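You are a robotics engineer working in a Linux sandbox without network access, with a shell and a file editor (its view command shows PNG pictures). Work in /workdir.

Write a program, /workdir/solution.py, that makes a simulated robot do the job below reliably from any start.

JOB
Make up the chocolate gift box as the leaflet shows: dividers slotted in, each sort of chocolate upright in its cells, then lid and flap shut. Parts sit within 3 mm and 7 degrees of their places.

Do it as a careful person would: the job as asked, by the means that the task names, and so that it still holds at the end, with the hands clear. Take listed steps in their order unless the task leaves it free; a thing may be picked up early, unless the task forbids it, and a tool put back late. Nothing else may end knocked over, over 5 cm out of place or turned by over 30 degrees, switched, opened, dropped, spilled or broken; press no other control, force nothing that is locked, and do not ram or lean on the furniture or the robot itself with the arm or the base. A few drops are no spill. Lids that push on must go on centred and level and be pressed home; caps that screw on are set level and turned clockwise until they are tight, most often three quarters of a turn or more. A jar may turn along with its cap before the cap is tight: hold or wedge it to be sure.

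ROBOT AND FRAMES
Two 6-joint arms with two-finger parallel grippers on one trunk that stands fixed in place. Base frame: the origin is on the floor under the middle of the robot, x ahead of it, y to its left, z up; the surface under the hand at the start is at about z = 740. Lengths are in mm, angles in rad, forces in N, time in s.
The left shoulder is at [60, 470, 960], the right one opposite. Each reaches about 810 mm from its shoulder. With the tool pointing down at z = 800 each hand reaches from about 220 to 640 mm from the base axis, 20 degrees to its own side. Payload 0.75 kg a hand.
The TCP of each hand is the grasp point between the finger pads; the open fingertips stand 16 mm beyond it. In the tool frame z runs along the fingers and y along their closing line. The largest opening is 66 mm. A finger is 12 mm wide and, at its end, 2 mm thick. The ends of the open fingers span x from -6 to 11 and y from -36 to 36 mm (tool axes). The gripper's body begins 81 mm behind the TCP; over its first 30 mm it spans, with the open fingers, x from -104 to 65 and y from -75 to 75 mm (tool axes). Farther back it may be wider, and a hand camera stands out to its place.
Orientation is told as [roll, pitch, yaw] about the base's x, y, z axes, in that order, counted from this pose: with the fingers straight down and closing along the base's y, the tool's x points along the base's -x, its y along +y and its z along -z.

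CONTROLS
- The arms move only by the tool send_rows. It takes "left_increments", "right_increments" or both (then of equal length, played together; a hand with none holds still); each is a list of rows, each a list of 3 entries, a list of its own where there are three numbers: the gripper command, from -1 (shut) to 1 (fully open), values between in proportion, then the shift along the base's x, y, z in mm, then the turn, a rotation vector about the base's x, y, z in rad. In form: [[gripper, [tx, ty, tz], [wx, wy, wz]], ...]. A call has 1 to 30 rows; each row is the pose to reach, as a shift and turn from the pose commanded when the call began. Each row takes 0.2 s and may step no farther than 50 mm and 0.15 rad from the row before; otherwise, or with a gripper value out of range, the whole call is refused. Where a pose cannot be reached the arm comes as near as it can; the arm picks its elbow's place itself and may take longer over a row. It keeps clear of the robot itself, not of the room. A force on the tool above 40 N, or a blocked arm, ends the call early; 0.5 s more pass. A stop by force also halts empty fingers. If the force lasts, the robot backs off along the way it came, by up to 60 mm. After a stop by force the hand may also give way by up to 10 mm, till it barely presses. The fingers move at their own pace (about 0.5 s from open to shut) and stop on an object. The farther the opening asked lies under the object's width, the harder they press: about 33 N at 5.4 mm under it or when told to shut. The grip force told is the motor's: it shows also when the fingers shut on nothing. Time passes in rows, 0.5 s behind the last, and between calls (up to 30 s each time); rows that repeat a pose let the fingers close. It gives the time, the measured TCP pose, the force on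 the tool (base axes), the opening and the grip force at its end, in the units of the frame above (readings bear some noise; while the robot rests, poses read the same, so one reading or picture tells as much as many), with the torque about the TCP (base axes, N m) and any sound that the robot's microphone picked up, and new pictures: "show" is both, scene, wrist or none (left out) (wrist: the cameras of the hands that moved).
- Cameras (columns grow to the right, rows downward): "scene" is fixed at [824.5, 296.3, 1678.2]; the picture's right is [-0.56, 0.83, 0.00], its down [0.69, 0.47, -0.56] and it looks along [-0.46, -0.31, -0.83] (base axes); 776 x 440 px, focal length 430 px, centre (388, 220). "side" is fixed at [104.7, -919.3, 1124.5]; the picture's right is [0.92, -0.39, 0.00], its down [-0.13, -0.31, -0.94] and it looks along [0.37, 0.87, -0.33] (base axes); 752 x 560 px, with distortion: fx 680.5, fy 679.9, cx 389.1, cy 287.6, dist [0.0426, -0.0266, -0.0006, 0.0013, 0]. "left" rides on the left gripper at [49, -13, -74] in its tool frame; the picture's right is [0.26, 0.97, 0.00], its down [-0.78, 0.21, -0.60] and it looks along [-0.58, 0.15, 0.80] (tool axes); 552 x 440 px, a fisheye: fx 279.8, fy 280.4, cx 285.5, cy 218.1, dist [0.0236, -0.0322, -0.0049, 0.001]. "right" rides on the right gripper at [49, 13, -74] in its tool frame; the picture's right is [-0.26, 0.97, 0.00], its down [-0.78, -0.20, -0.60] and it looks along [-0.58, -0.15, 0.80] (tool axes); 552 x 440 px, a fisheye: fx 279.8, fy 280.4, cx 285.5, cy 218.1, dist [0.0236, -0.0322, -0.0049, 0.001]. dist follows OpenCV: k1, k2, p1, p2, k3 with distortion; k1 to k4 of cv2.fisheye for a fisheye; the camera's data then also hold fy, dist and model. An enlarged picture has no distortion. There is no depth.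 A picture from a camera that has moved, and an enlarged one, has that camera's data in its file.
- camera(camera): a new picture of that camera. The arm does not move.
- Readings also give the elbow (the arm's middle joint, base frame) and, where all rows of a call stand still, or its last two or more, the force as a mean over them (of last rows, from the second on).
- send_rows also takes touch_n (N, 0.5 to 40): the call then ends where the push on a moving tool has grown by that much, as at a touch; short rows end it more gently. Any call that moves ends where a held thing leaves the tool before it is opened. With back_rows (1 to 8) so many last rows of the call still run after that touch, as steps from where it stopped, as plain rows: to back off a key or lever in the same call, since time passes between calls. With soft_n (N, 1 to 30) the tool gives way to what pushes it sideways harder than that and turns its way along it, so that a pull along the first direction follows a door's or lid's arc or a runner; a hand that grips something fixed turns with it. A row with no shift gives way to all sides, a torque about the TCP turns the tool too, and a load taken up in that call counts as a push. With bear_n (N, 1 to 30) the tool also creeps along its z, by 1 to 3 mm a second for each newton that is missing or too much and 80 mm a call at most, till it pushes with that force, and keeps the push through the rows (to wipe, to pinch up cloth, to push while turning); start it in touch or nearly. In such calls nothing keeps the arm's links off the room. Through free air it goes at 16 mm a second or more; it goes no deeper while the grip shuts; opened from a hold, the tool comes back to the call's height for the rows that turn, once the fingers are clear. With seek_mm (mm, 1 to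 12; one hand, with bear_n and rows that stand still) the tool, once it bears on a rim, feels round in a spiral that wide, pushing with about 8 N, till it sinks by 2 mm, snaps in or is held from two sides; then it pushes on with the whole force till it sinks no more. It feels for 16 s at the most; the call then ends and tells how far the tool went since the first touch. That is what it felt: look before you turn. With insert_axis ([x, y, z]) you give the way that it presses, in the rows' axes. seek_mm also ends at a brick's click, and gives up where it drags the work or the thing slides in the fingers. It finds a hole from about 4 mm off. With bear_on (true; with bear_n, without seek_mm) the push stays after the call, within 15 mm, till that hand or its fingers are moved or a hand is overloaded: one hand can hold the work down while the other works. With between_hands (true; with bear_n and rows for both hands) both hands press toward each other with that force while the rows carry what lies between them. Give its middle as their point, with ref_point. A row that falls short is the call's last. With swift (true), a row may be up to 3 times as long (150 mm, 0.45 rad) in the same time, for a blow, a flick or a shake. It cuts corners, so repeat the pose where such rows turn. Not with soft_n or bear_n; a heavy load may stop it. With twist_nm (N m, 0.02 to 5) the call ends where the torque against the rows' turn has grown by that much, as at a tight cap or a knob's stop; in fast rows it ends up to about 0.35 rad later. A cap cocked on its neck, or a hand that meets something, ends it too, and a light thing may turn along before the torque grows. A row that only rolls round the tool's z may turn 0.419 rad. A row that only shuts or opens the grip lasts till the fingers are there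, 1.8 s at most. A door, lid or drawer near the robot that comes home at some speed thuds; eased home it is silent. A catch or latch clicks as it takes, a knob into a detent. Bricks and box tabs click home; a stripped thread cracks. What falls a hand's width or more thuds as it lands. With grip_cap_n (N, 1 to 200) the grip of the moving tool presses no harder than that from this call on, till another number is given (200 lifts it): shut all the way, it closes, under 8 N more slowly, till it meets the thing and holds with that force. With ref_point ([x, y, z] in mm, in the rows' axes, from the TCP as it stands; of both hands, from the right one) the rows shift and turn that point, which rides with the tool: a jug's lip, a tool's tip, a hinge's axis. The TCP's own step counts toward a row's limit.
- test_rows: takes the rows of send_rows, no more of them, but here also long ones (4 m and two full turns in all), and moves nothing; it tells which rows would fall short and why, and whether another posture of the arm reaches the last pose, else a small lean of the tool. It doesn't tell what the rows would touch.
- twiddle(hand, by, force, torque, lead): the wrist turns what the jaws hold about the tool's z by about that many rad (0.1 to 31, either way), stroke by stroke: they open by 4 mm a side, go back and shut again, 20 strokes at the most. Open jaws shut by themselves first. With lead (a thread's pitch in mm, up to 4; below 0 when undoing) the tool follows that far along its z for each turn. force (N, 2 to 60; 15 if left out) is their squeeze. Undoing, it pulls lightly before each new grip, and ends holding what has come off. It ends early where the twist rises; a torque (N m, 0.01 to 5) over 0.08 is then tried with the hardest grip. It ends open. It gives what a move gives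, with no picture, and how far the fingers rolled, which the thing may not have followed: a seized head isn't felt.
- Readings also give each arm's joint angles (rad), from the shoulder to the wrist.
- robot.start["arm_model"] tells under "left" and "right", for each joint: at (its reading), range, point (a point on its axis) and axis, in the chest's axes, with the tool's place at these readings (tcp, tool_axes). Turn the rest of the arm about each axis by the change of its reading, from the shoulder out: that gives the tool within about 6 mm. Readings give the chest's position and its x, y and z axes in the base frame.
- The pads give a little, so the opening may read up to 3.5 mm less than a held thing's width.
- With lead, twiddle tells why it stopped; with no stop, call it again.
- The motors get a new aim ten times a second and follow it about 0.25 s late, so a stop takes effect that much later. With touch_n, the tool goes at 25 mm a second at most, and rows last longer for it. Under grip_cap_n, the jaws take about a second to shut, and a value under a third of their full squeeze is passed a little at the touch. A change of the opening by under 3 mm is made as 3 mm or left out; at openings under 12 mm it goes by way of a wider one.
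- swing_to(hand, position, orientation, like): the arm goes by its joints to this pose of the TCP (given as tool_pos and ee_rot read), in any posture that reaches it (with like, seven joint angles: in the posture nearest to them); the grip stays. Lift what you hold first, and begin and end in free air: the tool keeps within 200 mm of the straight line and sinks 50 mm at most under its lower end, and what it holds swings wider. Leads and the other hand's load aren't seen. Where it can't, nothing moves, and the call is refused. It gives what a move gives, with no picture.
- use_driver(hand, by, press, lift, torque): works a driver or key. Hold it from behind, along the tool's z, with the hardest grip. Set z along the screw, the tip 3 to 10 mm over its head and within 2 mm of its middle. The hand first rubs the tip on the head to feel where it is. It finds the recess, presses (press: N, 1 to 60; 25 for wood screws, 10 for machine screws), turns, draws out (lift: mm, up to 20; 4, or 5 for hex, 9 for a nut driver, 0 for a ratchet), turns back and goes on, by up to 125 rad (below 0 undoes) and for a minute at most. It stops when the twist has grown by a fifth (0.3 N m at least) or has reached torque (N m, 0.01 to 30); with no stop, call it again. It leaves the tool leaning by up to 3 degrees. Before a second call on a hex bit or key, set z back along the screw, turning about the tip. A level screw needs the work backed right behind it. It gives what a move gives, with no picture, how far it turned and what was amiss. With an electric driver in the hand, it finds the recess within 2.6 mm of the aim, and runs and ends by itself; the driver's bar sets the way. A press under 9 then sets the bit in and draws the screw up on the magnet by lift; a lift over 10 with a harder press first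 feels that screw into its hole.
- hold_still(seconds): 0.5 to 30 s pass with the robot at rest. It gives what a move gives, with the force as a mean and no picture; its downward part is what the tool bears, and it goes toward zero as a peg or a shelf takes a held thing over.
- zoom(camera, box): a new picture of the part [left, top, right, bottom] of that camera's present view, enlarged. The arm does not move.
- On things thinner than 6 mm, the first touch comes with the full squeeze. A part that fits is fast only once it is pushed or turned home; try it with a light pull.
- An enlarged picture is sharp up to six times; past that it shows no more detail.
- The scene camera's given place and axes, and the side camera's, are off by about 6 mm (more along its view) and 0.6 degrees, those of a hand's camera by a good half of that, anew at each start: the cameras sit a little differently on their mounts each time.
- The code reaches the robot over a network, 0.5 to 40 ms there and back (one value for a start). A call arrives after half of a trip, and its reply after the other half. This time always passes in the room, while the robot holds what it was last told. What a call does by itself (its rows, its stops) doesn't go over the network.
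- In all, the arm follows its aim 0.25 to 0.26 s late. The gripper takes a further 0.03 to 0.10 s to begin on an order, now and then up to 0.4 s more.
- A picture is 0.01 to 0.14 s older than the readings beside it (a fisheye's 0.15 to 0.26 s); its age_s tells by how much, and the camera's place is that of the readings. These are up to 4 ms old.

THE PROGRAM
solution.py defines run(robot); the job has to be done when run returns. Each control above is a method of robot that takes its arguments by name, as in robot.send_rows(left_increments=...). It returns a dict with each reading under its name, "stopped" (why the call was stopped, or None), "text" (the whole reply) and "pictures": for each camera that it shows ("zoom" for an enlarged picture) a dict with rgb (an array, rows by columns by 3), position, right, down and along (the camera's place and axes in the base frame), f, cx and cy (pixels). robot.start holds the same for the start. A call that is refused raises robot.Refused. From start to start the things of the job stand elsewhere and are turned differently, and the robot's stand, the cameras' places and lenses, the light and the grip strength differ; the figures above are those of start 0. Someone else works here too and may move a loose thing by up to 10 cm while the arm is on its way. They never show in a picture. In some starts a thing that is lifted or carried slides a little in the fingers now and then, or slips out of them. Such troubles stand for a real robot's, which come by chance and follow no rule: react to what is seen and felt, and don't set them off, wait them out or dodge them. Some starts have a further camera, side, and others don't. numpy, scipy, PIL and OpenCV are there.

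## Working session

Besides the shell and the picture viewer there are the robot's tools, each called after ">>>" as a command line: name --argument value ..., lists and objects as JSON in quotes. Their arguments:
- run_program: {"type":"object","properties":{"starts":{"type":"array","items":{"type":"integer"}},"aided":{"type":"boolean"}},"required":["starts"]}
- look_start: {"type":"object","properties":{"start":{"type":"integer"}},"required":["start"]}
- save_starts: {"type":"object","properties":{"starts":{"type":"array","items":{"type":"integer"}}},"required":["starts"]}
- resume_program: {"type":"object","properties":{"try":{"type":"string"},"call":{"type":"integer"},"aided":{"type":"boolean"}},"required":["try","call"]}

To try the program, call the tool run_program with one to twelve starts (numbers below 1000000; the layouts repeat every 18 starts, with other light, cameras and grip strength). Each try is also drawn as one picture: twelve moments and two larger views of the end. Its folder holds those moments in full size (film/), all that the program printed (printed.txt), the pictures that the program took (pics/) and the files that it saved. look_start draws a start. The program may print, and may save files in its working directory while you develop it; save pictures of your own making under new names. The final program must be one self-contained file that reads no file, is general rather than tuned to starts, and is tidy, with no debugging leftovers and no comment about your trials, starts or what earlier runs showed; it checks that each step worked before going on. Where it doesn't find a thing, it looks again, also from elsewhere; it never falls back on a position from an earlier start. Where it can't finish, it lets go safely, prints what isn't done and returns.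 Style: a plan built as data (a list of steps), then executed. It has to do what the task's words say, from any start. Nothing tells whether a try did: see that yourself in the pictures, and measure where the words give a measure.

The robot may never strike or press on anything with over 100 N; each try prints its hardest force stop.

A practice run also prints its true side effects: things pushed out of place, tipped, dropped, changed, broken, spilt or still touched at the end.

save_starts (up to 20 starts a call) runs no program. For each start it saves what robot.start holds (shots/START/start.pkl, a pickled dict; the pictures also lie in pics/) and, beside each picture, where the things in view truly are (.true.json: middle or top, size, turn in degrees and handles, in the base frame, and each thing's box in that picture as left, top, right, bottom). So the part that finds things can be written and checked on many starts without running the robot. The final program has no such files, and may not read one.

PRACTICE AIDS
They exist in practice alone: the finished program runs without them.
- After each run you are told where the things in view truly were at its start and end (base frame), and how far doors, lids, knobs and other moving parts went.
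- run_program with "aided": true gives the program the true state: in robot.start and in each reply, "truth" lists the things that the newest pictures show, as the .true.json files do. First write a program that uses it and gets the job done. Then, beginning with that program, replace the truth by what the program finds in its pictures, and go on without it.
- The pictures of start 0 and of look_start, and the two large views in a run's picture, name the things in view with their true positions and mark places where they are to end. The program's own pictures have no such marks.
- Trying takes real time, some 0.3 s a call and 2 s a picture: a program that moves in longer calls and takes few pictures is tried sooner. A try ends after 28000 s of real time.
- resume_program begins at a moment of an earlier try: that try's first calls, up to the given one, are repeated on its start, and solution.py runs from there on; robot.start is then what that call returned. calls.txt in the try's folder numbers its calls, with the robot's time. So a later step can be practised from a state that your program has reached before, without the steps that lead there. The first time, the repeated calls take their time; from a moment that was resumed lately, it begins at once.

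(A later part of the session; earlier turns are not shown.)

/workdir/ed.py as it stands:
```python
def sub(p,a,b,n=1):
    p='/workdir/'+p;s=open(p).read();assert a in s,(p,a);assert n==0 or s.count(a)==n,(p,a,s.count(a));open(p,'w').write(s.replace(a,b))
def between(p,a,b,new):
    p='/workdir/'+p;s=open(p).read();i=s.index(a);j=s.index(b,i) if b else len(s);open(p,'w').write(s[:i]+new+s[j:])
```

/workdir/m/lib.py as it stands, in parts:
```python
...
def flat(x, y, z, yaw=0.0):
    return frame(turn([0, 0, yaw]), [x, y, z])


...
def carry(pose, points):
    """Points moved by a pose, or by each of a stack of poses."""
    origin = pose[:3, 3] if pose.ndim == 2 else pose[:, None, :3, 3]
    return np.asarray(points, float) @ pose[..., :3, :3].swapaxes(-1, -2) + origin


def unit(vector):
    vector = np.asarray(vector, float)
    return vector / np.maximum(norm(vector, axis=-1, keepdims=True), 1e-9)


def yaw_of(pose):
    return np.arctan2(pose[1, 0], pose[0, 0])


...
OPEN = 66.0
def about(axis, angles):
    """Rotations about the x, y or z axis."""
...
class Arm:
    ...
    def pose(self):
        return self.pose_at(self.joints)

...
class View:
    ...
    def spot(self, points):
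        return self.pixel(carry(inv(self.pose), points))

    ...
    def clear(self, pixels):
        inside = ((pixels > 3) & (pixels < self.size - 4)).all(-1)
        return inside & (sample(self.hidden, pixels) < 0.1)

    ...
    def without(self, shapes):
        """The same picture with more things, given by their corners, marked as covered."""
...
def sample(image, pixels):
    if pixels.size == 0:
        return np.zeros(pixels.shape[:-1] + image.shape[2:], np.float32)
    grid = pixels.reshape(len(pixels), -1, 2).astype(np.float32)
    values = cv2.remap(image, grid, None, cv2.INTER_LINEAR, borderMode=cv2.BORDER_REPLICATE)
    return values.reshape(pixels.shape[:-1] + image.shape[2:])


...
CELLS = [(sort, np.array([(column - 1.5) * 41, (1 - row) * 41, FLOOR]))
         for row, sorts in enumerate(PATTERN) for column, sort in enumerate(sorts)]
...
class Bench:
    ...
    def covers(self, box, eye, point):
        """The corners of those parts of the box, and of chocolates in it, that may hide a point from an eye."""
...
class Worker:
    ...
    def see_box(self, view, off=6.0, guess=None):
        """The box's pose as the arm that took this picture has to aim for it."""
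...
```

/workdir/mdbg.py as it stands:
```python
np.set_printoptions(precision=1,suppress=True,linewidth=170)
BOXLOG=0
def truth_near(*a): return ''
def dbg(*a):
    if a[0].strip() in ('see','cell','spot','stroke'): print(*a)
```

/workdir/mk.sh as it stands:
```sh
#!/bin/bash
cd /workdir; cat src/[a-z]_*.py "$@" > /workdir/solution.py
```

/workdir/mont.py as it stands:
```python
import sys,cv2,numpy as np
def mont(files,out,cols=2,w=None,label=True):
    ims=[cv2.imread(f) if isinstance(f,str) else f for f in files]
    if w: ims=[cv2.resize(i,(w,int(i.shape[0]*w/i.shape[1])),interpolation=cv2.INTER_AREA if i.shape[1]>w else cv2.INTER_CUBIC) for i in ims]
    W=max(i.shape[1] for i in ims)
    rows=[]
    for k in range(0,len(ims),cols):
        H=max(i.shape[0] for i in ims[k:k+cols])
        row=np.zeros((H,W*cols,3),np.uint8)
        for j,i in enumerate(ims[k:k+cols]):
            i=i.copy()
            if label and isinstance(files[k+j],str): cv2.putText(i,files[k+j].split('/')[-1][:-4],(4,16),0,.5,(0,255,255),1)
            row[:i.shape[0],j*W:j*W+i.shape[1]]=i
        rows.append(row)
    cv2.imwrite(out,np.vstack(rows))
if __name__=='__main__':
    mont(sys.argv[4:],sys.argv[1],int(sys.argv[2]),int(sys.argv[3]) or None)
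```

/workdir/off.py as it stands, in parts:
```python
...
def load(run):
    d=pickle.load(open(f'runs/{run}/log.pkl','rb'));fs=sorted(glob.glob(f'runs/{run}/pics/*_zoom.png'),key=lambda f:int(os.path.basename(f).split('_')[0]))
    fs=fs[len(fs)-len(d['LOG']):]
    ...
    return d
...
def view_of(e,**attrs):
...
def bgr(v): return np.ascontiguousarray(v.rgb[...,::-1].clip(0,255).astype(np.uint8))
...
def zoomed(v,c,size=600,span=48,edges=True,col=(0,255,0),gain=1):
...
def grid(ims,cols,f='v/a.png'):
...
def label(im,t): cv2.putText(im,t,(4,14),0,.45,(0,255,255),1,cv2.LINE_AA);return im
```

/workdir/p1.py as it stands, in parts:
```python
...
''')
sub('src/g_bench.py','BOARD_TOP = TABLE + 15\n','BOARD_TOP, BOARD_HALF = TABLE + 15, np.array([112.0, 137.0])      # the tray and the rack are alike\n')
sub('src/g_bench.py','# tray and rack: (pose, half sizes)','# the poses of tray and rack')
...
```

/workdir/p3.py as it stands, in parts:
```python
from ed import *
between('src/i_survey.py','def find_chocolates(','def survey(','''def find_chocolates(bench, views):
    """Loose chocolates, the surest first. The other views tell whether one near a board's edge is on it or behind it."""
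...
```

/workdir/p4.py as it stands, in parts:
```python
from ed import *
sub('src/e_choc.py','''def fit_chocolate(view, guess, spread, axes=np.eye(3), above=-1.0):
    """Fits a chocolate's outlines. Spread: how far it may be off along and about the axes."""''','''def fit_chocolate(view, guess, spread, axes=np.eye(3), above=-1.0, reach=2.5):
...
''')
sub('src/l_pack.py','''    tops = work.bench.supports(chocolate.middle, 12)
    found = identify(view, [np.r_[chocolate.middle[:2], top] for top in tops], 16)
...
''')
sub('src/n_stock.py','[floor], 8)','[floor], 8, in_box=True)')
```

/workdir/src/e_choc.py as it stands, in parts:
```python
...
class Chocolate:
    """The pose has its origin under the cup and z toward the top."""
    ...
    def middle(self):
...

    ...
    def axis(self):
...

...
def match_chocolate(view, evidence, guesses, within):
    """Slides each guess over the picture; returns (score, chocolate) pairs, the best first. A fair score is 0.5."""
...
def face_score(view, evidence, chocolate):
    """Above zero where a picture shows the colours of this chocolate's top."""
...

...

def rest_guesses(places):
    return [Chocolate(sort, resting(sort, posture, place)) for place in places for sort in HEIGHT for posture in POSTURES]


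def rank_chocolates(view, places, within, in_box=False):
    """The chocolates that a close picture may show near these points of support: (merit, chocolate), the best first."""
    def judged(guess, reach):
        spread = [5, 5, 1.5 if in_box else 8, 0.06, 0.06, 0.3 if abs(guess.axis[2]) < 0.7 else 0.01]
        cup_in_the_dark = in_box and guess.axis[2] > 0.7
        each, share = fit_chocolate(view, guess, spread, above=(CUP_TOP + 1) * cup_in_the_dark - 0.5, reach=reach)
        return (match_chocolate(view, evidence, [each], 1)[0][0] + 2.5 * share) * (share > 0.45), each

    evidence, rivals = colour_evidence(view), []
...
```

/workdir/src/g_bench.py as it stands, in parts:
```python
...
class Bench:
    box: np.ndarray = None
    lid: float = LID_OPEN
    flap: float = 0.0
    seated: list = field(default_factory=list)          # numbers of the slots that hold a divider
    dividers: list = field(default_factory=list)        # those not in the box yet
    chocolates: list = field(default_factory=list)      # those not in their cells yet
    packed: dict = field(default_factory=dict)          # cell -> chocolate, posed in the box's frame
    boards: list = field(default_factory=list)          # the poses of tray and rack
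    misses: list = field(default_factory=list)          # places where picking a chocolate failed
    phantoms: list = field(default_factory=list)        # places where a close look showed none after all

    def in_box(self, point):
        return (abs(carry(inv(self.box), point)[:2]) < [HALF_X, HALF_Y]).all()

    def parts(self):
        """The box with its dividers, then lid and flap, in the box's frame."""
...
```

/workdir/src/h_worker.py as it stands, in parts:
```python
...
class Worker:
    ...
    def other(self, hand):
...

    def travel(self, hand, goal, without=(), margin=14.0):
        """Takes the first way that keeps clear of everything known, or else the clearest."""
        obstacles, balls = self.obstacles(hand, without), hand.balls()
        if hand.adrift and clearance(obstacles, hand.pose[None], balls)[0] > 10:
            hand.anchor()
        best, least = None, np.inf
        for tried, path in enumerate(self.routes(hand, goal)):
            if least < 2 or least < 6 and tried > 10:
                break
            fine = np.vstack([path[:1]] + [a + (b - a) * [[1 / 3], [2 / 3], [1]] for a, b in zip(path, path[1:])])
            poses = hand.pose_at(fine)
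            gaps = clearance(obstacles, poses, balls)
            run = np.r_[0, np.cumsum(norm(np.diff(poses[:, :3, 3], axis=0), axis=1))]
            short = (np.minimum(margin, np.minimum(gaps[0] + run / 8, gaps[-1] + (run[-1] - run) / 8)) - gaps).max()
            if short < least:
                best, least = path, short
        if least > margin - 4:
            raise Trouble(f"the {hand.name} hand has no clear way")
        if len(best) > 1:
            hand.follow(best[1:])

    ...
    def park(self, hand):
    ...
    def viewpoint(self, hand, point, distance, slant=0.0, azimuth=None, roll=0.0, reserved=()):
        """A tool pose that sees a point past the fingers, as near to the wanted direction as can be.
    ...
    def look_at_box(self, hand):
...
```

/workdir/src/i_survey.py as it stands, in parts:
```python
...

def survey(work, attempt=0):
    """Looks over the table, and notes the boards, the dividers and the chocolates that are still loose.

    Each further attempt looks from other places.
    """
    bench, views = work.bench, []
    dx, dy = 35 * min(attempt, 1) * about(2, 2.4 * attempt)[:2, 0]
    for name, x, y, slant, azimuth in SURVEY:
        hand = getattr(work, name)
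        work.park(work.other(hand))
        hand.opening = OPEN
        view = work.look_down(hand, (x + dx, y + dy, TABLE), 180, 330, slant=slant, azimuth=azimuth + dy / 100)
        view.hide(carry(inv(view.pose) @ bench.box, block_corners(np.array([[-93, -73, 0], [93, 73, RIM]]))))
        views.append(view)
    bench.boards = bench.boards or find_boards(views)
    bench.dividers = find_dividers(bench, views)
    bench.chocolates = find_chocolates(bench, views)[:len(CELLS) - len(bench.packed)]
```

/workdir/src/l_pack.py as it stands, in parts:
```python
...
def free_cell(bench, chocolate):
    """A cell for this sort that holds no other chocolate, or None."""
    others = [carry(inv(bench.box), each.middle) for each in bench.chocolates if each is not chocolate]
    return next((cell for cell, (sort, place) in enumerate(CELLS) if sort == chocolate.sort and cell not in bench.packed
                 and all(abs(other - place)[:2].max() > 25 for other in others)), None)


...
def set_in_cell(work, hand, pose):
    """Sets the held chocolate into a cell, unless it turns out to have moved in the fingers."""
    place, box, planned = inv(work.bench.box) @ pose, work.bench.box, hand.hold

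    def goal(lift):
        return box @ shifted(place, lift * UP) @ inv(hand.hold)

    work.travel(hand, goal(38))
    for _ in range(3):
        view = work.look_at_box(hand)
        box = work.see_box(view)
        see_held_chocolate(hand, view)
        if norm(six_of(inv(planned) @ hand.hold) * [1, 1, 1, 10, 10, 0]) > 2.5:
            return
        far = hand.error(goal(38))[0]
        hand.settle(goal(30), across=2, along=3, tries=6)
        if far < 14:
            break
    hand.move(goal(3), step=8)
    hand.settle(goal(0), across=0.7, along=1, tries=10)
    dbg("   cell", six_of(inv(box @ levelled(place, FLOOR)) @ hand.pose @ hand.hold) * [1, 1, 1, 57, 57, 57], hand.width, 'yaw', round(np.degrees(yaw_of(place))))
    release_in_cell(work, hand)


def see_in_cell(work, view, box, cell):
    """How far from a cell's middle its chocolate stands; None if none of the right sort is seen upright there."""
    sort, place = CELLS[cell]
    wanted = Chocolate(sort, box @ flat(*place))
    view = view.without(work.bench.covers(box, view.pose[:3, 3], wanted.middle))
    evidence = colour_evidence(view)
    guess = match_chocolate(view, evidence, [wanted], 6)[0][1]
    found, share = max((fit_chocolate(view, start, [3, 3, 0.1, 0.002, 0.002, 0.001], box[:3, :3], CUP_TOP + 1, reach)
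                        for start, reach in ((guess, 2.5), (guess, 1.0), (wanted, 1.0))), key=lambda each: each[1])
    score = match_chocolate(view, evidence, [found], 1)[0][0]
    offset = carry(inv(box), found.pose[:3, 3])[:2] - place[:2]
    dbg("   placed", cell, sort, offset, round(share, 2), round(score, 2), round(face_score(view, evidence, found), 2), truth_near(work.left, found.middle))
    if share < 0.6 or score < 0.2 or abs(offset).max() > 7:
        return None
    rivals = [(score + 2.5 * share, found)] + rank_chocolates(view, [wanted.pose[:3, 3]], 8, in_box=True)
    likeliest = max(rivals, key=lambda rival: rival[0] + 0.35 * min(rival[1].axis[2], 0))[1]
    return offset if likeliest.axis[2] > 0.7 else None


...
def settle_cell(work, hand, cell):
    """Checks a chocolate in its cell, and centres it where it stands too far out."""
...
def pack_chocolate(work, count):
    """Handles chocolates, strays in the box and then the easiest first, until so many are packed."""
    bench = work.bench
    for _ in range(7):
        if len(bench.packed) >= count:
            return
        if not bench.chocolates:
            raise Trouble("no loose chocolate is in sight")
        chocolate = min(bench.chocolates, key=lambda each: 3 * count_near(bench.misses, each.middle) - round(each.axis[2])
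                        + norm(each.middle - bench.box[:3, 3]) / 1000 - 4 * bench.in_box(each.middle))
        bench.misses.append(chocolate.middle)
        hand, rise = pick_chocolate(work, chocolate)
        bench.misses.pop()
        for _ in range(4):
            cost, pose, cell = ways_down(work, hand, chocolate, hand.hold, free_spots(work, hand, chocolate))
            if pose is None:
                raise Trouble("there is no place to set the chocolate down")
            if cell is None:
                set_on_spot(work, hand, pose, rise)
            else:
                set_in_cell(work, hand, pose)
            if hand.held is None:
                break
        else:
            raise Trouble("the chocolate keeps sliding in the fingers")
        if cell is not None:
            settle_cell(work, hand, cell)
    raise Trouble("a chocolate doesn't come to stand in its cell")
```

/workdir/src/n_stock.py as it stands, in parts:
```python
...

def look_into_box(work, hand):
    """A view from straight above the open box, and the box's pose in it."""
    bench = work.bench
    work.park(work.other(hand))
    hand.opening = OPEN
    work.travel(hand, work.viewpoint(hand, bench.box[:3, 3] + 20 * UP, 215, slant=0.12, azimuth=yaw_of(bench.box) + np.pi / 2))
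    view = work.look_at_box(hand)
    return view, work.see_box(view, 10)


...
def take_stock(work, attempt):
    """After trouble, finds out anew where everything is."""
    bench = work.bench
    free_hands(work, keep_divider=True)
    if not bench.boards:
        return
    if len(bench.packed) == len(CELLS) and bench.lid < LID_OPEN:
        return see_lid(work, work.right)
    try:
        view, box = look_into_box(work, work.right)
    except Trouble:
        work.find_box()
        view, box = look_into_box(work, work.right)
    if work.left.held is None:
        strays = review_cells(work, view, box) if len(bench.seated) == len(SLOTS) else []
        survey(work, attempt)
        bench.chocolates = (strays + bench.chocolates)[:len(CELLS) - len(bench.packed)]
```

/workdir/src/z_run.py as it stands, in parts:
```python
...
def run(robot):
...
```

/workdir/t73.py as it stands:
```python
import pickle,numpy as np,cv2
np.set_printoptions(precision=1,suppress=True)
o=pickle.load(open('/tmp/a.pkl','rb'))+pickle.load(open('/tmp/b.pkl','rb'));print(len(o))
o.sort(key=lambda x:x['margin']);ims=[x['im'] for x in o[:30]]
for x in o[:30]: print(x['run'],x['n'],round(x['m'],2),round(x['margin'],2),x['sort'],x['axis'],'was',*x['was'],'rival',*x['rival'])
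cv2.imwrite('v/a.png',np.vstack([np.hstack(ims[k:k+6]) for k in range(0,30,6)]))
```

View /workdir/v/a.png

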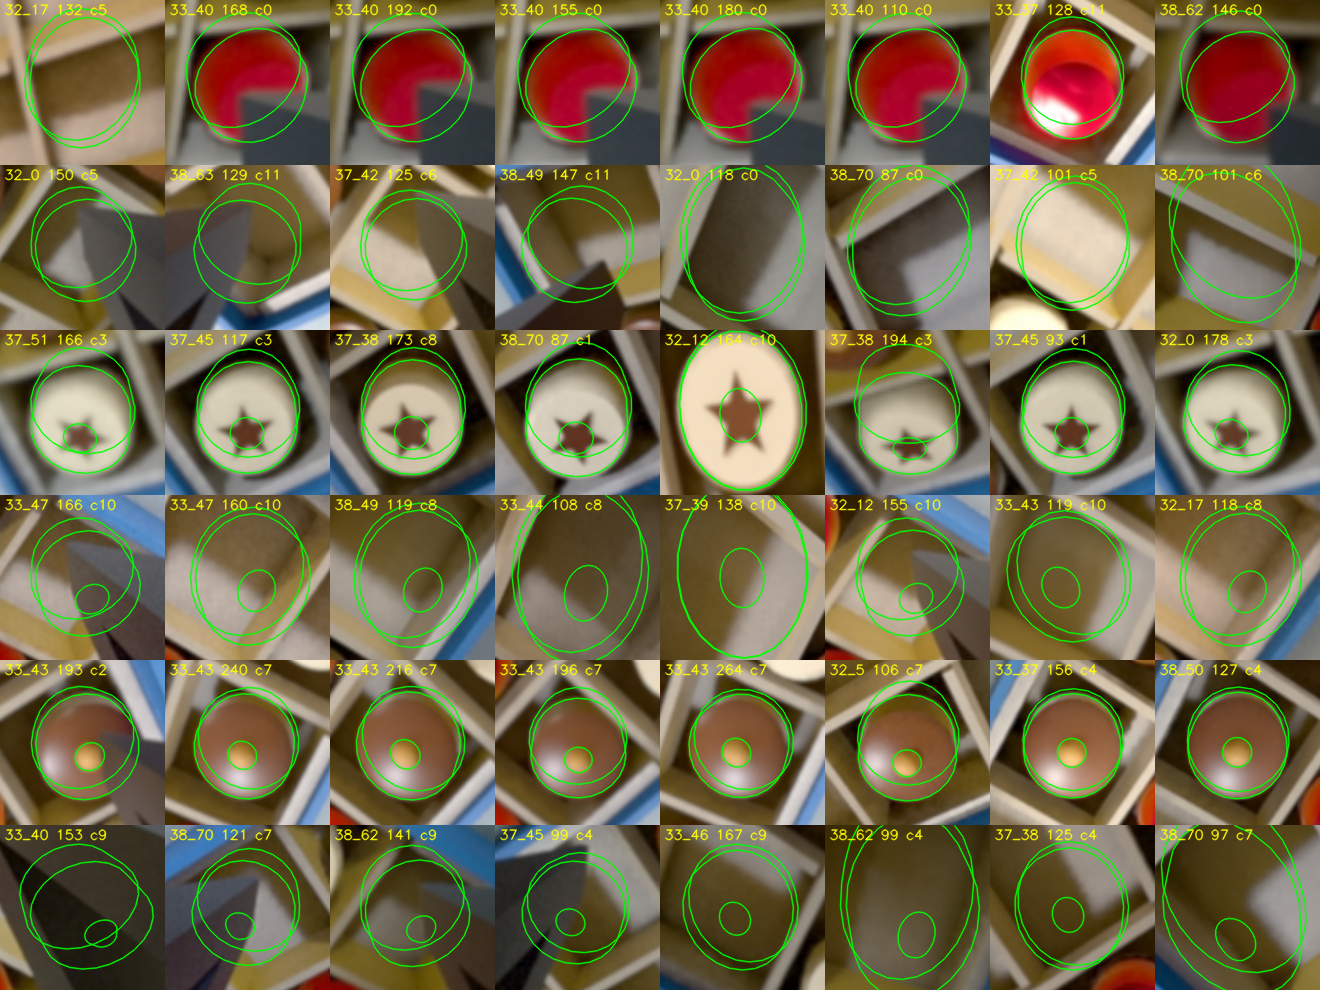

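```bash
cd /workdir && python3 - <<'E'
from ed import *
sub('src/l_pack.py','''    score = match_chocolate(view, evidence, [found], 1)[0][0]
    offset =''','''    offset =''')
sub('src/l_pack.py','round(share, 2), round(score, 2), round(face','round(share, 2), round(face')
sub('src/l_pack.py','''    if share < 0.6 or score < 0.2 or abs(offset).max() > 7:
        return None
    rivals = [(score + 2.5 * share, found)] + rank_chocolates(view, [wanted.pose[:3, 3]], 8, in_box=True)
''','''    if share < 0.55 or face_score(view, evidence, found) < 0.1 or abs(offset).max() > 7:
        return None
    score = max(match_chocolate(view, evidence, [found], 1)[0][0], 0.5)
    rivals = [(score + 2.5 * share, found)] + rank_chocolates(view, [wanted.pose[:3, 3]], 8, in_box=True)
''')
sub('src/l_pack.py','''    """A cell for this sort that holds no other chocolate, or None."""
''','''    """A cell for this sort that holds no other chocolate, or None. One that was filled before comes last."""
''')
sub('src/l_pack.py','''    return next((cell for cell, (sort, place) in enumerate(CELLS) if sort == chocolate.sort and cell not in bench.packed
                 and all(abs(other - place)[:2].max() > 25 for other in others)), None)
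''','''    return min((cell for cell, (sort, place) in enumerate(CELLS) if sort == chocolate.sort and cell not in bench.packed
                and all(abs(other - place)[:2].max() > 25 for other in others)), key=bench.filled.count, default=None)
''')
sub('src/l_pack.py','''        if cell is not None:
            settle_cell(work, hand, cell)
''','''        if cell is not None:
            bench.filled.append(cell)
            settle_cell(work, hand, cell)
''')
sub('src/g_bench.py','''    boards: list =''','''    filled: list = field(default_factory=list)          # cells in which a chocolate was let go
    boards: list =''')
sub('src/i_survey.py','''def survey(work, attempt=0):
    """Looks over the table, and notes the boards, the dividers and the chocolates that are still loose.

    Each further attempt looks from other places.
    """
    bench, views = work.bench, []
    dx, dy = 35 * min(attempt, 1) * about(2, 2.4 * attempt)[:2, 0]
''','''def sidestep(attempt):
    """A shift along x and y, so that each further attempt looks from other places."""
    return 35 * min(attempt, 1) * about(2, 2.4 * attempt)[:2, 0]


def survey(work, attempt=0):
    """Looks over the table, and notes the boards, the dividers and the chocolates that are still loose."""
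    bench, views = work.bench, []
    dx, dy = sidestep(attempt)
''')
between('src/n_stock.py','def look_into_box','    view = work.look_at_box(hand)','''def look_into_box(work, hand, attempt=0):
    """A view from straight above the open box, and the box's pose in it."""
    box, (dx, dy) = work.bench.box, sidestep(attempt) / 2
    work.park(work.other(hand))
    hand.opening = OPEN
    work.travel(hand, work.viewpoint(hand, box[:3, 3] + [dx, dy, 20], 215, 0.12, yaw_of(box) + np.pi / 2 + dy / 50))
''')
sub('src/n_stock.py','''    try:
        view, box = look_into_box(work, work.right)
''','''    try:
        view, box = look_into_box(work, work.right, attempt - 1)
''')
sub('src/h_worker.py','''    def travel(self, hand, goal, without=(), margin=14.0):
        """Takes the first way that keeps clear of everything known, or else the clearest."""
        obstacles, balls = self.obstacles(hand, without), hand.balls()
''','''    def travel(self, hand, goal):
        """Takes the first way that keeps clear of everything known, or else the clearest.

        The margin grows with the distance from the way's ends, as a moving arm strays from its path.
        """
        obstacles, balls = self.obstacles(hand), hand.balls()
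''')
sub('src/h_worker.py','''            short = (np.minimum(margin, np.minimum(gaps[0] + run / 8, gaps[-1] + (run[-1] - run) / 8)) - gaps).max()
''','''            margin = np.minimum(26, np.minimum(gaps[0] + run / 8, gaps[-1] + (run[-1] - run) / 8))
            short = ((margin - gaps) / np.maximum(margin / 14, 1)).max()
''')
sub('src/h_worker.py','if least > margin - 4:','if least > 10:')
E
grep -n 'travel(' src/*.py | grep -v 'travel(hand, [^,]*)$' | cut -c1-170; sed -n '/^def look_into_box/,/^def review/p' src/n_stock.py; grep -n "def see_in_cell" -A22 src/l_pack.py
```

```text
src/h_worker.py:76:    def travel(self, hand, goal):
src/h_worker.py:148:        self.travel(hand, self.viewpoint(hand, np.array(point, float), distance, **direction))
src/h_worker.py:213:                self.travel(hand, frame(tool_turn(0, -0.1), [x, 380 * hand.side, 980]))
src/h_worker.py:232:            self.travel(hand, self.viewpoint(hand, self.bench.box[:3, 3], distance, slant, roll=roll))
src/j_box.py:83:    work.travel(hand, shifted(bench.box @ grip, 42 * UP))
src/k_div.py:35:    work.travel(hand, shifted(divider.pose @ grip, 62 * UP + 68 * aside))
src/k_div.py:121:    work.travel(hand, work.viewpoint(hand, box[:3, 3] + 25 * UP, 250, 0.95, yaw_of(box) + 2.25, reserved=reserved))
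src/l_pack.py:209:        work.travel(hand, work.viewpoint(hand, chocolate.middle, 170) if tool is None else work.backed_off(hand, tool, 42))
src/l_pack.py:232:    work.travel(hand, shifted(tool, 22 * UP))
src/l_pack.py:333:    work.travel(hand, bench.box @ shifted(grip, offset + 34 * UP))
src/n_stock.py:10:    work.travel(hand, work.viewpoint(hand, box[:3, 3] + [dx, dy, 20], 215, 0.12, yaw_of(box) + np.pi / 2 + dy / 50))
src/n_stock.py:37:            work.travel(hand, work.viewpoint(hand, carry(bench.box, CELLS[cell][1]), 150, azimuth=yaw_of(bench.box) + np.pi / 2))
src/n_stock.py:47:        work.travel(hand, shifted(goal, 25 * UP))
def look_into_box(work, hand, attempt=0):
    """A view from straight above the open box, and the box's pose in it."""
    box, (dx, dy) = work.bench.box, sidestep(attempt) / 2
    work.park(work.other(hand))
    hand.opening = OPEN
    work.travel(hand, work.viewpoint(hand, box[:3, 3] + [dx, dy, 20], 215, 0.12, yaw_of(box) + np.pi / 2 + dy / 50))
    view = work.look_at_box(hand)
    return view, work.see_box(view, 10)


def review_cells(work, view, box):
282:def see_in_cell(work, view, box, cell):
283-    """How far from a cell's middle its chocolate stands; None if none of the right sort is seen upright there."""
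284-    sort, place = CELLS[cell]
285-    wanted = Chocolate(sort, box @ flat(*place))
286-    view = view.without(work.bench.covers(box, view.pose[:3, 3], wanted.middle))
287-    evidence = colour_evidence(view)
288-    guess = match_chocolate(view, evidence, [wanted], 6)[0][1]
289-    found, share = max((fit_chocolate(view, start, [3, 3, 0.1, 0.002, 0.002, 0.001], box[:3, :3], CUP_TOP + 1, reach)
290-                        for start, reach in ((guess, 2.5), (guess, 1.0), (wanted, 1.0))), key=lambda each: each[1])
291-    offset = carry(inv(box), found.pose[:3, 3])[:2] - place[:2]
292-    dbg("   placed", cell, sort, offset, round(share, 2), round(face_score(view, evidence, found), 2), truth_near(work.left, found.middle))
293-    if share < 0.55 or face_score(view, evidence, found) < 0.1 or abs(offset).max() > 7:
294-        return None
295-    score = max(match_chocolate(view, evidence, [found], 1)[0][0], 0.5)
296-    rivals = [(score + 2.5 * share, found)] + rank_chocolates(view, [wanted.pose[:3, 3]], 8, in_box=True)
297-    likeliest = max(rivals, key=lambda rival: rival[0] + 0.35 * min(rival[1].axis[2], 0))[1]
298-    return offset if likeliest.axis[2] > 0.7 else None
299-
300-
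301-def note_cell(bench, cell, offset):
302-    bench.packed.pop(cell, None)
303-    if offset is not None:
304-        bench.packed[cell] = Chocolate(CELLS[cell][0], flat(*CELLS[cell][1] + np.r_[offset, 0]))
```

```bash
cd /workdir && ./mk.sh mdbg.py; F='   see\|   cell\|   spot\|   stroke\|   miss\|   share\|   hold\|   placed\|   lid\|   flap\|   boards'; (V=1 timeout 560 python3 mock.py 3,4 | grep -v "$F" | tail -12 > /tmp/m1.txt &  V=1 Y=130 timeout 560 python3 mock.py 5,6 0.003 | grep -v "$F" | tail -22 > /tmp/m2.txt; wait); cat /tmp/m1.txt /tmp/m2.txt
```

```text
--- seed 3 box [399.  59.] -161
The box is made up and shut.
[mock] t 1053 calls 541 box [328.  79.] -21 seated 5 chocs 12 1.0 lid 0.0 1.57 hits {'move<shut_flap<perform<run': -1.7}
real 135
--- seed 4 box [371. 160.] -89
  [mock] released nut from 8.5 
The box is made up and shut.
[mock] t 951 calls 503 box [333. 115.] -31 seated 5 chocs 12 1.7 lid 0.0 1.57 hits {}
real 111
--- seed 5 box [443. 140.] -73
  [mock] released short from 240.6 SLIP divider fell flat
slot in divider 5 (short): the divider is not in the hand
slot in divider 5 (short): no short divider is within reach
slot in divider 5 (short): no short divider is within reach
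slot in divider 5 (short): no short divider is within reach
slot in divider 5 (short): no short divider is within reach
slot in divider 5 (short): no short divider is within reach
Not done: slot in divider 5 (short), pack chocolate 1, pack chocolate 2, pack chocolate 3, pack chocolate 4, pack chocolate 5, pack chocolate 6, pack chocolate 7, pack chocolate 8, pack chocolate 9, pack chocolate 10, pack chocolate 11, pack chocolate 12, inspect the box, shut the lid, shut the flap
[mock] t 729 calls 347 box [332. 105.] -20 seated 4 chocs 0 0 lid 2.09 0 hits {}
real 90
--- seed 6 box [429. 140.] -59
  [mock] released nut from 38.6 SLIP
  [mock] released foil from 51.0 SLIP
pack chocolate 10: the chocolate is not in the hand
The box is made up and shut.
[mock] t 1225 calls 612 box [334. 137.] -20 seated 5 chocs 12 1.6 lid 0.0 1.57 hits {'move<settle<set_in_cell<pack_chocolate<perform<run': -1.9, 'grip<release_in_cell<set_in_cell<pack_chocolate<perform<run': -1.9, 'move<release_in_cell<set_in_cell<pack_chocolate<perform<run': -1.9}
real 141
```

```bash
cd /workdir && (python3 t54.py cr 033_start37 033_start40 033_start46 032_start0 032_start5 037_start38 038_start70 038_start62 > /tmp/a.txt 2>&1 & sleep 2; python3 t54.py cr 033_start44 033_start43 033_start47 032_start12 037_start45 037_start51 038_start58 038_start63 > /tmp/b.txt 2>&1; wait); cat /tmp/a.txt /tmp/b.txt | sed 's/_start/_/' | cut -c1-200
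```

```text
033_37 {'c': 79, 'r': 9} rms 0.81
033_40 {'c': 49, 'r': 5} rms 0.68
033_46 {'c': 20, 'r': 1} rms 0.93
032_0 {'c': 39, 'r': 3} rms 0.73
032_5 {'c': 44, 'r': 4} rms 0.75
037_38 {'c': 24, 'r': 2} rms 0.71
  038_70 160 check_    placed 8 star [-0.3  0.8] 0.49 -0.17  true [-0.2  2.4] 0
  038_70 161 look_i    placed 8 star [1.7 0.7] 0.57 -0.16  true [-0.2  2.4] 0
  038_70 161 strays [] packed [0, 1, 2, 3, 4, 5, 6, 7, 9, 11] true [0, 1, 2, 3, 4, 5, 6, 7, 8, 9, 11]
  038_70 173 look_i    placed 8 star [-1.   2.8] 0.59 -0.5  true [-0.2  2.4] 0
  038_70 173 strays [] packed [0, 1, 2, 3, 4, 5, 6, 7, 9, 11] true [0, 1, 2, 3, 4, 5, 6, 7, 8, 9, 11]
  038_70 185 look_i    placed 8 star [ 7.3 -2.6] 0.44 -0.28  true [-0.2  2.4] 0
  038_70 185 strays [] packed [0, 1, 2, 3, 4, 5, 6, 7, 9, 11] true [0, 1, 2, 3, 4, 5, 6, 7, 8, 9, 11]
  038_70 197 look_i    placed 8 star [-1.2  2.7] 0.56 -0.5  true [-0.2  2.4] 0
  038_70 197 strays [] packed [0, 1, 2, 3, 4, 5, 6, 7, 9, 11] true [0, 1, 2, 3, 4, 5, 6, 7, 8, 9, 11]
038_70 {'c': 55, 'r': 5} rms 0.71
  038_62 148 no box
  038_62 150 look_i    placed 11 foil [-1.2 -0.2] 0.61 1.2  true [-0.1  1.2] 0
  038_62 150 strays [('foil', array([ 0.1, -0. , -1. ]))] packed [0, 1, 2, 3, 4, 5, 6, 7, 8, 9, 10] true [0, 1, 2, 3, 4, 5, 6, 7, 8, 9, 10, 11]
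038_62 {'c': 30, 'r': 2} rms 0.72
033_44 {'c': 53, 'r': 5} rms 0.76
033_43 {'c': 119, 'r': 10} rms 0.73
033_47 {'c': 20, 'r': 1} rms 0.91
032_12 {'c': 21, 'r': 1} rms 0.71
037_45 {'c': 44, 'r': 4} rms 0.87
037_51 {'c': 28, 'r': 2} rms 0.83
038_58 {'c': 20, 'r': 1} rms 0.91
038_63 {'c': 22, 'r': 1} rms 0.64
```

```bash
cd /workdir && cat > t79.py <<'E'
exec(open('off.py').read());truth_near=lambda *a:''
ims=[]
for run,n in (('038_start62',150),('038_start63',159),('038_start49',156),('033_start40',110)):
    d=load(run);e=d['LOG'][n];w,h,v=view_of(e);ims.append(cv2.resize(bgr(v),(440,350)))
    if n==150:
        box=w.see_box(v);c=Chocolate('foil',box@flat(*CELLS[11][1]));v2=v.without(w.bench.covers(box,v.pose[:3,3],c.middle))
        print([(round(float(m),2),x.sort,x.axis.round(1).tolist()) for m,x in rank_chocolates(v2,[c.pose[:3,3]],8,True)])
        z=cv2.resize(zoomed(v,c,440,60),(440,350))
grid(ims+[z],3)
E
python3 t79.py
```

```text
[(2.86, 'foil', [0.1, 0.0, -1.0]), (2.13, 'foil', [-0.1, -0.0, 1.0]), (2.11, 'foil', [-0.1, -0.0, 1.0]), (1.97, 'foil', [-0.3, 0.9, 0.2]), (1.77, 'foil', [-0.5, 0.9, -0.0]), (1.63, 'foil', [0.9, 0.4, 0.1]), (0.0, 'foil', [0.9, 0.4, 0.0]), (0.0, 'foil', [0.4, -0.9, -0.2]), (0.0, 'foil', [-1.0, -0.3, -0.0]), (0.0, 'foil', [-0.2, 0.1, -1.0]), (0.0, 'foil', [0.3, -1.0, -0.0]), (0.0, 'foil', [-0.9, -0.4, -0.1])]
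```

View /workdir/v/a.png

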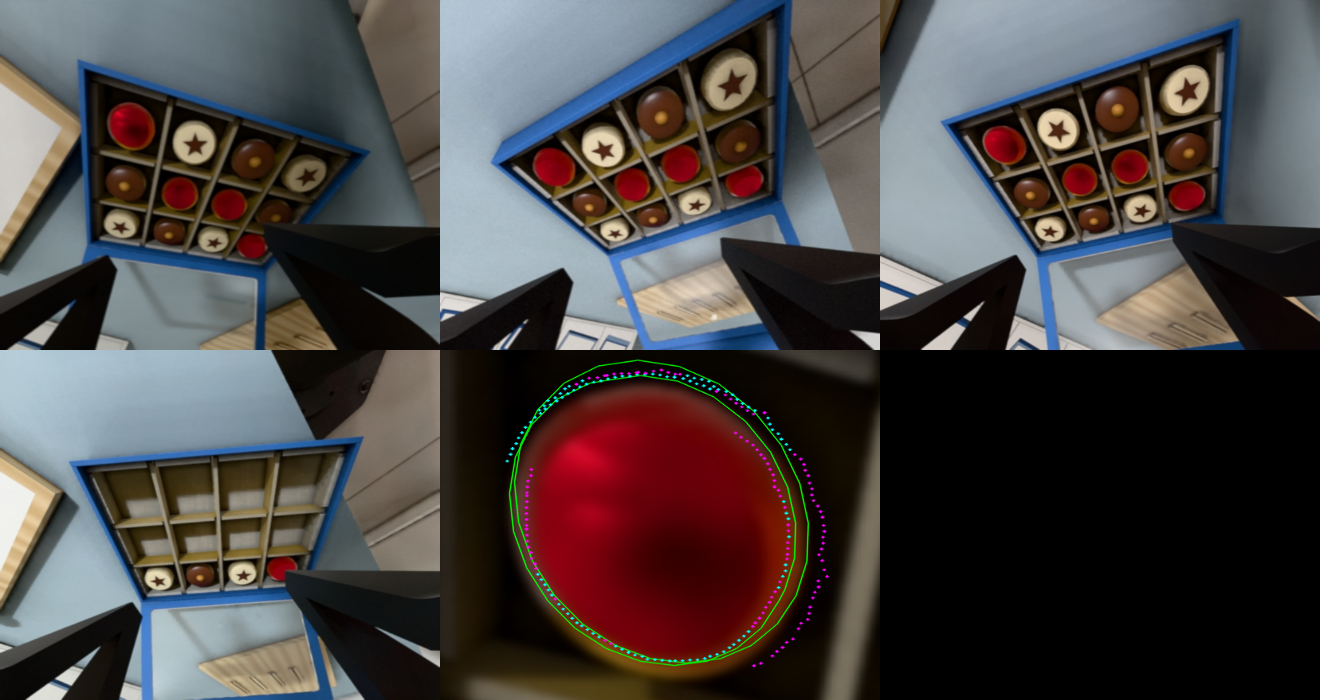

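```bash
cd /workdir && cat > t80.py <<'E'
import sys
exec(open('off.py').read());truth_near=lambda *a:''
def spec(v,c,z,r):
    a=np.arange(192)*np.pi/96;px=v.spot(carry(c.pose,np.stack([r*np.cos(a),r*np.sin(a),a*0+z],1)));x=np.log(sample(v.rgb[...,0].copy(),px)+8);ok=v.clear(px)
    return abs(np.fft.rfft((x-x.mean())*ok))/96
out=[]
for run in sys.argv[2:]:
    d=load(run)
    for e in d['LOG']:
        if 'see_chocolate' in e['stack']:
            w,h,v=view_of(e);c=min(w.bench.chocolates,key=lambda c:norm(v.spot(c.middle)-v.size/2))
            r=rank_chocolates(v,[np.r_[c.middle[:2],t] for t in (740,755)],20)
            if not r or r[0][1].sort!='foil': continue
            b=r[0][1];way=b.axis@unit(v.pose[:3,3]-b.middle)
            if abs(way)<.5: continue
            out.append(dict(run=run,n=e['n'],way=way,S=np.array([spec(v,b,26 if way>0 else 0,r) for r in(6,8,10)]),im=label(zoomed(v,b,165,44,edges=False,gain=1.2),f"{run[1:3]}_{run[9:]} {e['n']} {way:.1f}")))
pickle.dump(out,open(f'/tmp/{sys.argv[1]}.pkl','wb'))
E
(python3 t80.py a 037_start45 037_start38 037_start39 033_start37 033_start40 033_start46 032_start0 032_start5 038_start49 038_start50 038_start70 & sleep 2; python3 t80.py b 037_start42 037_start51 033_start44 033_start43 033_start47 032_start12 038_start58 038_start62 038_start63; wait)
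cat > t81.py <<'E'
import pickle,numpy as np,cv2
np.set_printoptions(precision=2,suppress=True,linewidth=170)
o=pickle.load(open('/tmp/a.pkl','rb'))+pickle.load(open('/tmp/b.pkl','rb'));print(len(o))
for x in o: x['v']=np.sqrt((x['S'][:,14:34]**2).sum(1)).mean()
o.sort(key=lambda x:-x['v']);neg=[x for x in o if x['way']<0];pos=[x for x in o if x['way']>0][:16-len(neg)]
for x in neg+pos: print(x['run'],x['n'],round(x['way'],2),round(x['v'],3),x['S'][:,10:].argmax(1)+10,x['S'][:,10:].max(1))
ims=[x['im'] for x in neg+pos][:16];cv2.imwrite('v/a.png',np.vstack([np.hstack(ims[:8]),np.hstack(ims[8:])]))
E
python3 t81.py
```

```text
102
033_start47 142 -0.96 0.2 [27 26 26] [0.07 0.13 0.14]
033_start47 143 -0.99 0.156 [24 24 24] [0.1  0.14 0.18]
032_start5 160 -0.51 0.009 [15 10 12] [0. 0. 0.]
032_start5 132 -0.96 0.006 [11 10 20] [0. 0. 0.]
033_start47 139 0.77 0.139 [12 14 13] [0.13 0.14 0.12]
032_start5 74 0.73 0.113 [10 10 11] [0.09 0.07 0.09]
033_start40 142 0.84 0.026 [10 10 10] [0.01 0.04 0.08]
033_start47 157 0.89 0.021 [10 11 10] [0.02 0.02 0.03]
033_start46 168 0.92 0.02 [10 10 11] [0.03 0.03 0.02]
032_start0 159 0.9 0.02 [11 15 13] [0.01 0.01 0.02]
037_start45 96 0.96 0.019 [11 10 10] [0.02 0.03 0.03]
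033_start37 123 0.93 0.018 [11 10 11] [0.02 0.04 0.05]
032_start0 127 0.82 0.018 [10 11 11] [0.02 0.02 0.02]
037_start45 139 0.71 0.017 [10 11 17] [0.01 0.01 0.01]
038_start70 88 0.91 0.017 [11 11 12] [0.01 0.02 0.04]
037_start51 162 0.93 0.017 [10 11 10] [0.01 0.03 0.03]
```

View /workdir/v/a.png

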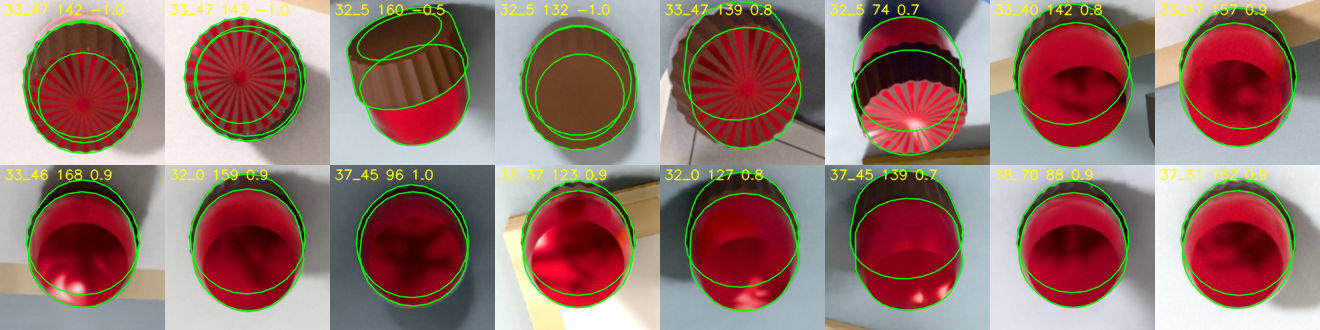

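```bash
cd /workdir && python3 - <<'E'
from ed import *
sub('src/e_choc.py','''def rest_guesses(''','''def wrong_end(view, each):
    """Whether a foiled chocolate shows the camera its other end: the top is plain red, the sole striped or brown."""
    facing = each.axis @ unit(view.pose[:3, 3] - each.middle)
    ring = about(2, np.arange(192) * np.pi / 96) @ [8.0, 0.0, 26.0 * (facing > 0)]
    pixels = view.spot(carry(each.pose, ring))
    pixels = pixels[view.clear(pixels)]
    if each.sort != "foil" or abs(facing) < 0.5 or len(pixels) < 100:
        return False
    ruddy = sample(view.ruddy, pixels)
    STRIPES.append((np.median(abs(ruddy - np.roll(ruddy, 4))), np.median(ruddy), facing))
    plain_red = np.median(abs(ruddy - np.roll(ruddy, 4))) < 0.15 and np.median(ruddy) > 0.95
    return plain_red != (facing > 0)


def rest_guesses(''')
E
cat > t82.py <<'E'
import sys
exec(open('off.py').read());truth_near=lambda *a:'';STRIPES=[]
out=[]
for run in sys.argv[2:]:
    d=load(run)
    for e in d['LOG']:
        cs=[]
        if 'see_chocolate' in e['stack']:
            w,h,v=view_of(e);c=min(w.bench.chocolates,key=lambda c:norm(v.spot(c.middle)-v.size/2))
            r=rank_chocolates(v,[np.r_[c.middle[:2],t] for t in (740,755)],20)
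            if r: cs=[r[0][1]]
        elif 'check_cell' in e['stack'] or 'look_into_box' in e['stack']:
            w,h,v=view_of(e)
            try: box=w.see_box(v)
            except Trouble: continue
            cs=[Chocolate(c.sort,box@c.pose) for c in w.bench.packed.values()]
        for b in cs:
            STRIPES.clear();wrong_end(v,b)
            if STRIPES: out.append(dict(run=run,n=e['n'],s=STRIPES[0],im=label(zoomed(v,b,165,44,edges=False,gain=1.2),f"{run[1:3]}_{run[9:]} {e['n']} {STRIPES[0][0]:.2f}")))
pickle.dump(out,open(f'/tmp/{sys.argv[1]}.pkl','wb'))
E
(python3 t82.py a 037_start45 037_start38 037_start39 033_start37 033_start40 033_start46 032_start0 032_start5 038_start49 038_start50 038_start70 & sleep 2; python3 t82.py b 037_start42 037_start51 033_start44 033_start43 033_start47 032_start12 038_start58 038_start62 038_start63; wait)
cat > t83.py <<'E'
import pickle,numpy as np,cv2
np.set_printoptions(precision=2,suppress=True,linewidth=170)
o=pickle.load(open('/tmp/a.pkl','rb'))+pickle.load(open('/tmp/b.pkl','rb'));print(len(o))
a=sorted(o,key=lambda x:-x['s'][0])[:16]+sorted(o,key=lambda x:x['s'][1])[:8]
for k in range(0,24,8): print(np.array([x['s'] for x in a[k:k+8]]).T)
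print(np.percentile([x['s'][0] for x in o],[50,90,97]))
ims=[x['im'] for x in a];cv2.imwrite('v/a.png',np.vstack([np.hstack(ims[k:k+8]) for k in range(0,24,8)]))
E
python3 t83.py
```

```text
767
[[ 2.05  1.76  1.15  0.23  0.22  0.22  0.21  0.21]
 [ 1.57  1.73  1.93  3.51  3.82  3.65  3.63  2.92]
 [-0.99 -0.96  0.77  0.93  0.89  0.92  0.92  0.88]]
[[0.21 0.2  0.2  0.2  0.2  0.19 0.19 0.19]
 [2.47 3.69 3.81 3.67 3.54 3.74 3.59 3.7 ]
 [0.91 0.94 1.   0.8  0.89 0.88 0.92 0.79]]
[[ 0.01  0.02  0.13  2.05  1.76  1.15  0.13  0.13]
 [ 0.54  0.55  1.56  1.57  1.73  1.93  1.98  2.1 ]
 [-0.96 -0.51  0.73 -0.99 -0.96  0.77  0.89  0.73]]
[0.08 0.14 0.18]
```

View /workdir/v/a.png

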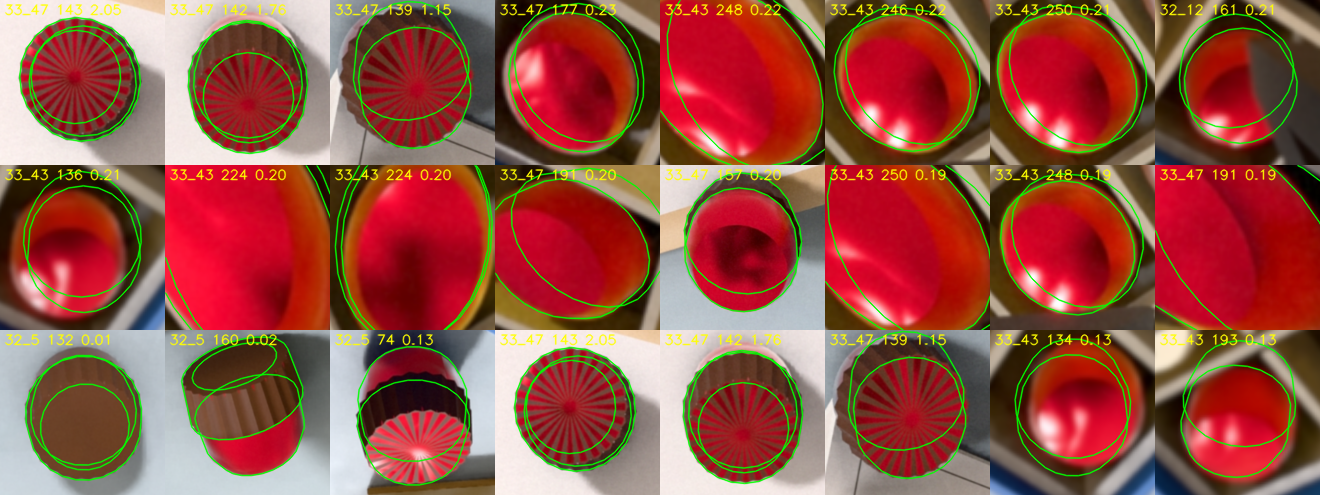

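```bash
cd /workdir && python3 - <<'E'
from ed import *
between('src/e_choc.py','    STRIPES.append','def rest_guesses','''    plain_red = np.median(ruddy) - 2 * np.median(abs(ruddy - np.roll(ruddy, 4))) > 1.4
    return plain_red != (facing > 0)


''')
sub('src/e_choc.py','''        return (match_chocolate(view, evidence, [each], 1)[0][0] + 2.5 * share) * (share > 0.45), each
''','''        score = match_chocolate(view, evidence, [each], 1)[0][0] - 0.45 * wrong_end(view, each)
        return (score + 2.5 * share) * (share > 0.45), each
''')
sub('src/l_pack.py','''face_score(view, evidence, found) < 0.1 or abs(offset).max() > 7:''','''face_score(view, evidence, found) < 0.1 or wrong_end(view, found) or abs(offset).max() > 7:''')
sub('src/n_stock.py','box[:3, 3] + [dx, dy, 20], 215','carry(box, [dx, dy + 10, 20]), 215')
E
(python3 t72.py a 037_start45 037_start38 037_start39 033_start40 033_start46 032_start0 032_start5 038_start49 038_start50 038_start70 & sleep 2; python3 t72.py b 037_start42 037_start51 033_start44 033_start43 033_start47 032_start12 038_start58 038_start62 038_start63; wait); python3 t73.py | head -13; (python3 t54.py cr 033_start37 033_start40 033_start46 032_start0 032_start5 037_start38 038_start62 > /tmp/a.txt 2>&1 & sleep 2; python3 t54.py cr 033_start44 033_start43 033_start47 032_start12 037_start45 037_start51 038_start58 038_start63 > /tmp/b.txt 2>&1; wait); cat /tmp/a.txt /tmp/b.txt | sed 's/_start/_/' | cut -c1-200
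```

```text
401
037_start39 118 0.0 0.0 star [0. 0. 1.] was nut [0. 0. 1.] rival star [0. 0. 1.]
038_start63 124 2.84 0.02 nut [ 0.  1. -0.] was nut [0. 1. 0.] rival nut [ 0.9 -0.3 -0. ]
037_start45 118 3.04 0.06 nut [-0. -0.  1.] was nut [0. 0. 1.] rival nut [ 0.1 -1.  -0.1]
033_start47 139 2.95 0.1 foil [ 0.4  0.9 -0. ] was foil [0. 0. 1.] rival foil [ 0.1  0.  -1. ]
038_start70 135 3.61 0.14 star [ 1.   0.2 -0.1] was star [1. 0. 0.] rival nut [ 0.5 -0.8 -0.2]
032_start5 119 3.57 0.16 star [ 1.  -0.  -0.1] was star [ 0.9 -0.4  0. ] rival nut [ 0.3 -0.9 -0.1]
032_start12 115 3.27 0.17 nut [-0.  0.  1.] was nut [0. 0. 1.] rival star [-0.  -0.1 -1. ]
037_start51 120 3.57 0.2 star [ 1.  -0.1 -0.1] was star [1. 0. 0.] rival nut [ 0.3 -0.9 -0.2]
038_start62 142 3.01 0.21 nut [ 0. -0.  1.] was star [ 0. -0. -1.] rival star [-0. -0. -1.]
038_start62 130 3.54 0.23 nut [0.3 1.  0. ] was nut [0.3 1.  0. ] rival nut [-0.3 -1.  -0. ]
037_start45 135 3.3 0.24 nut [0. 1. 0.] was nut [0. 1. 0.] rival foil [ 0.  -1.  -0.2]
032_start0 145 3.51 0.24 nut [ 1. -0.  0.] was nut [1. 0. 0.] rival nut [-1.  0.  0.]
033_37 {'c': 79, 'r': 9} rms 0.81
033_40 {'c': 49, 'r': 5} rms 0.68
033_46 {'c': 20, 'r': 1} rms 0.93
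032_0 {'c': 39, 'r': 3} rms 0.73
032_5 {'c': 44, 'r': 4} rms 0.75
037_38 {'c': 24, 'r': 2} rms 0.71
  038_62 148 no box
038_62 {'c': 30, 'r': 2} rms 0.79
033_44 {'c': 53, 'r': 5} rms 0.76
033_43 {'c': 119, 'r': 10} rms 0.73
033_47 {'c': 20, 'r': 1} rms 0.91
032_12 {'c': 21, 'r': 1} rms 0.71
037_45 {'c': 44, 'r': 4} rms 0.87
037_51 {'c': 28, 'r': 2} rms 0.83
038_58 {'c': 20, 'r': 1} rms 0.91
038_63 {'c': 22, 'r': 1} rms 0.64
```

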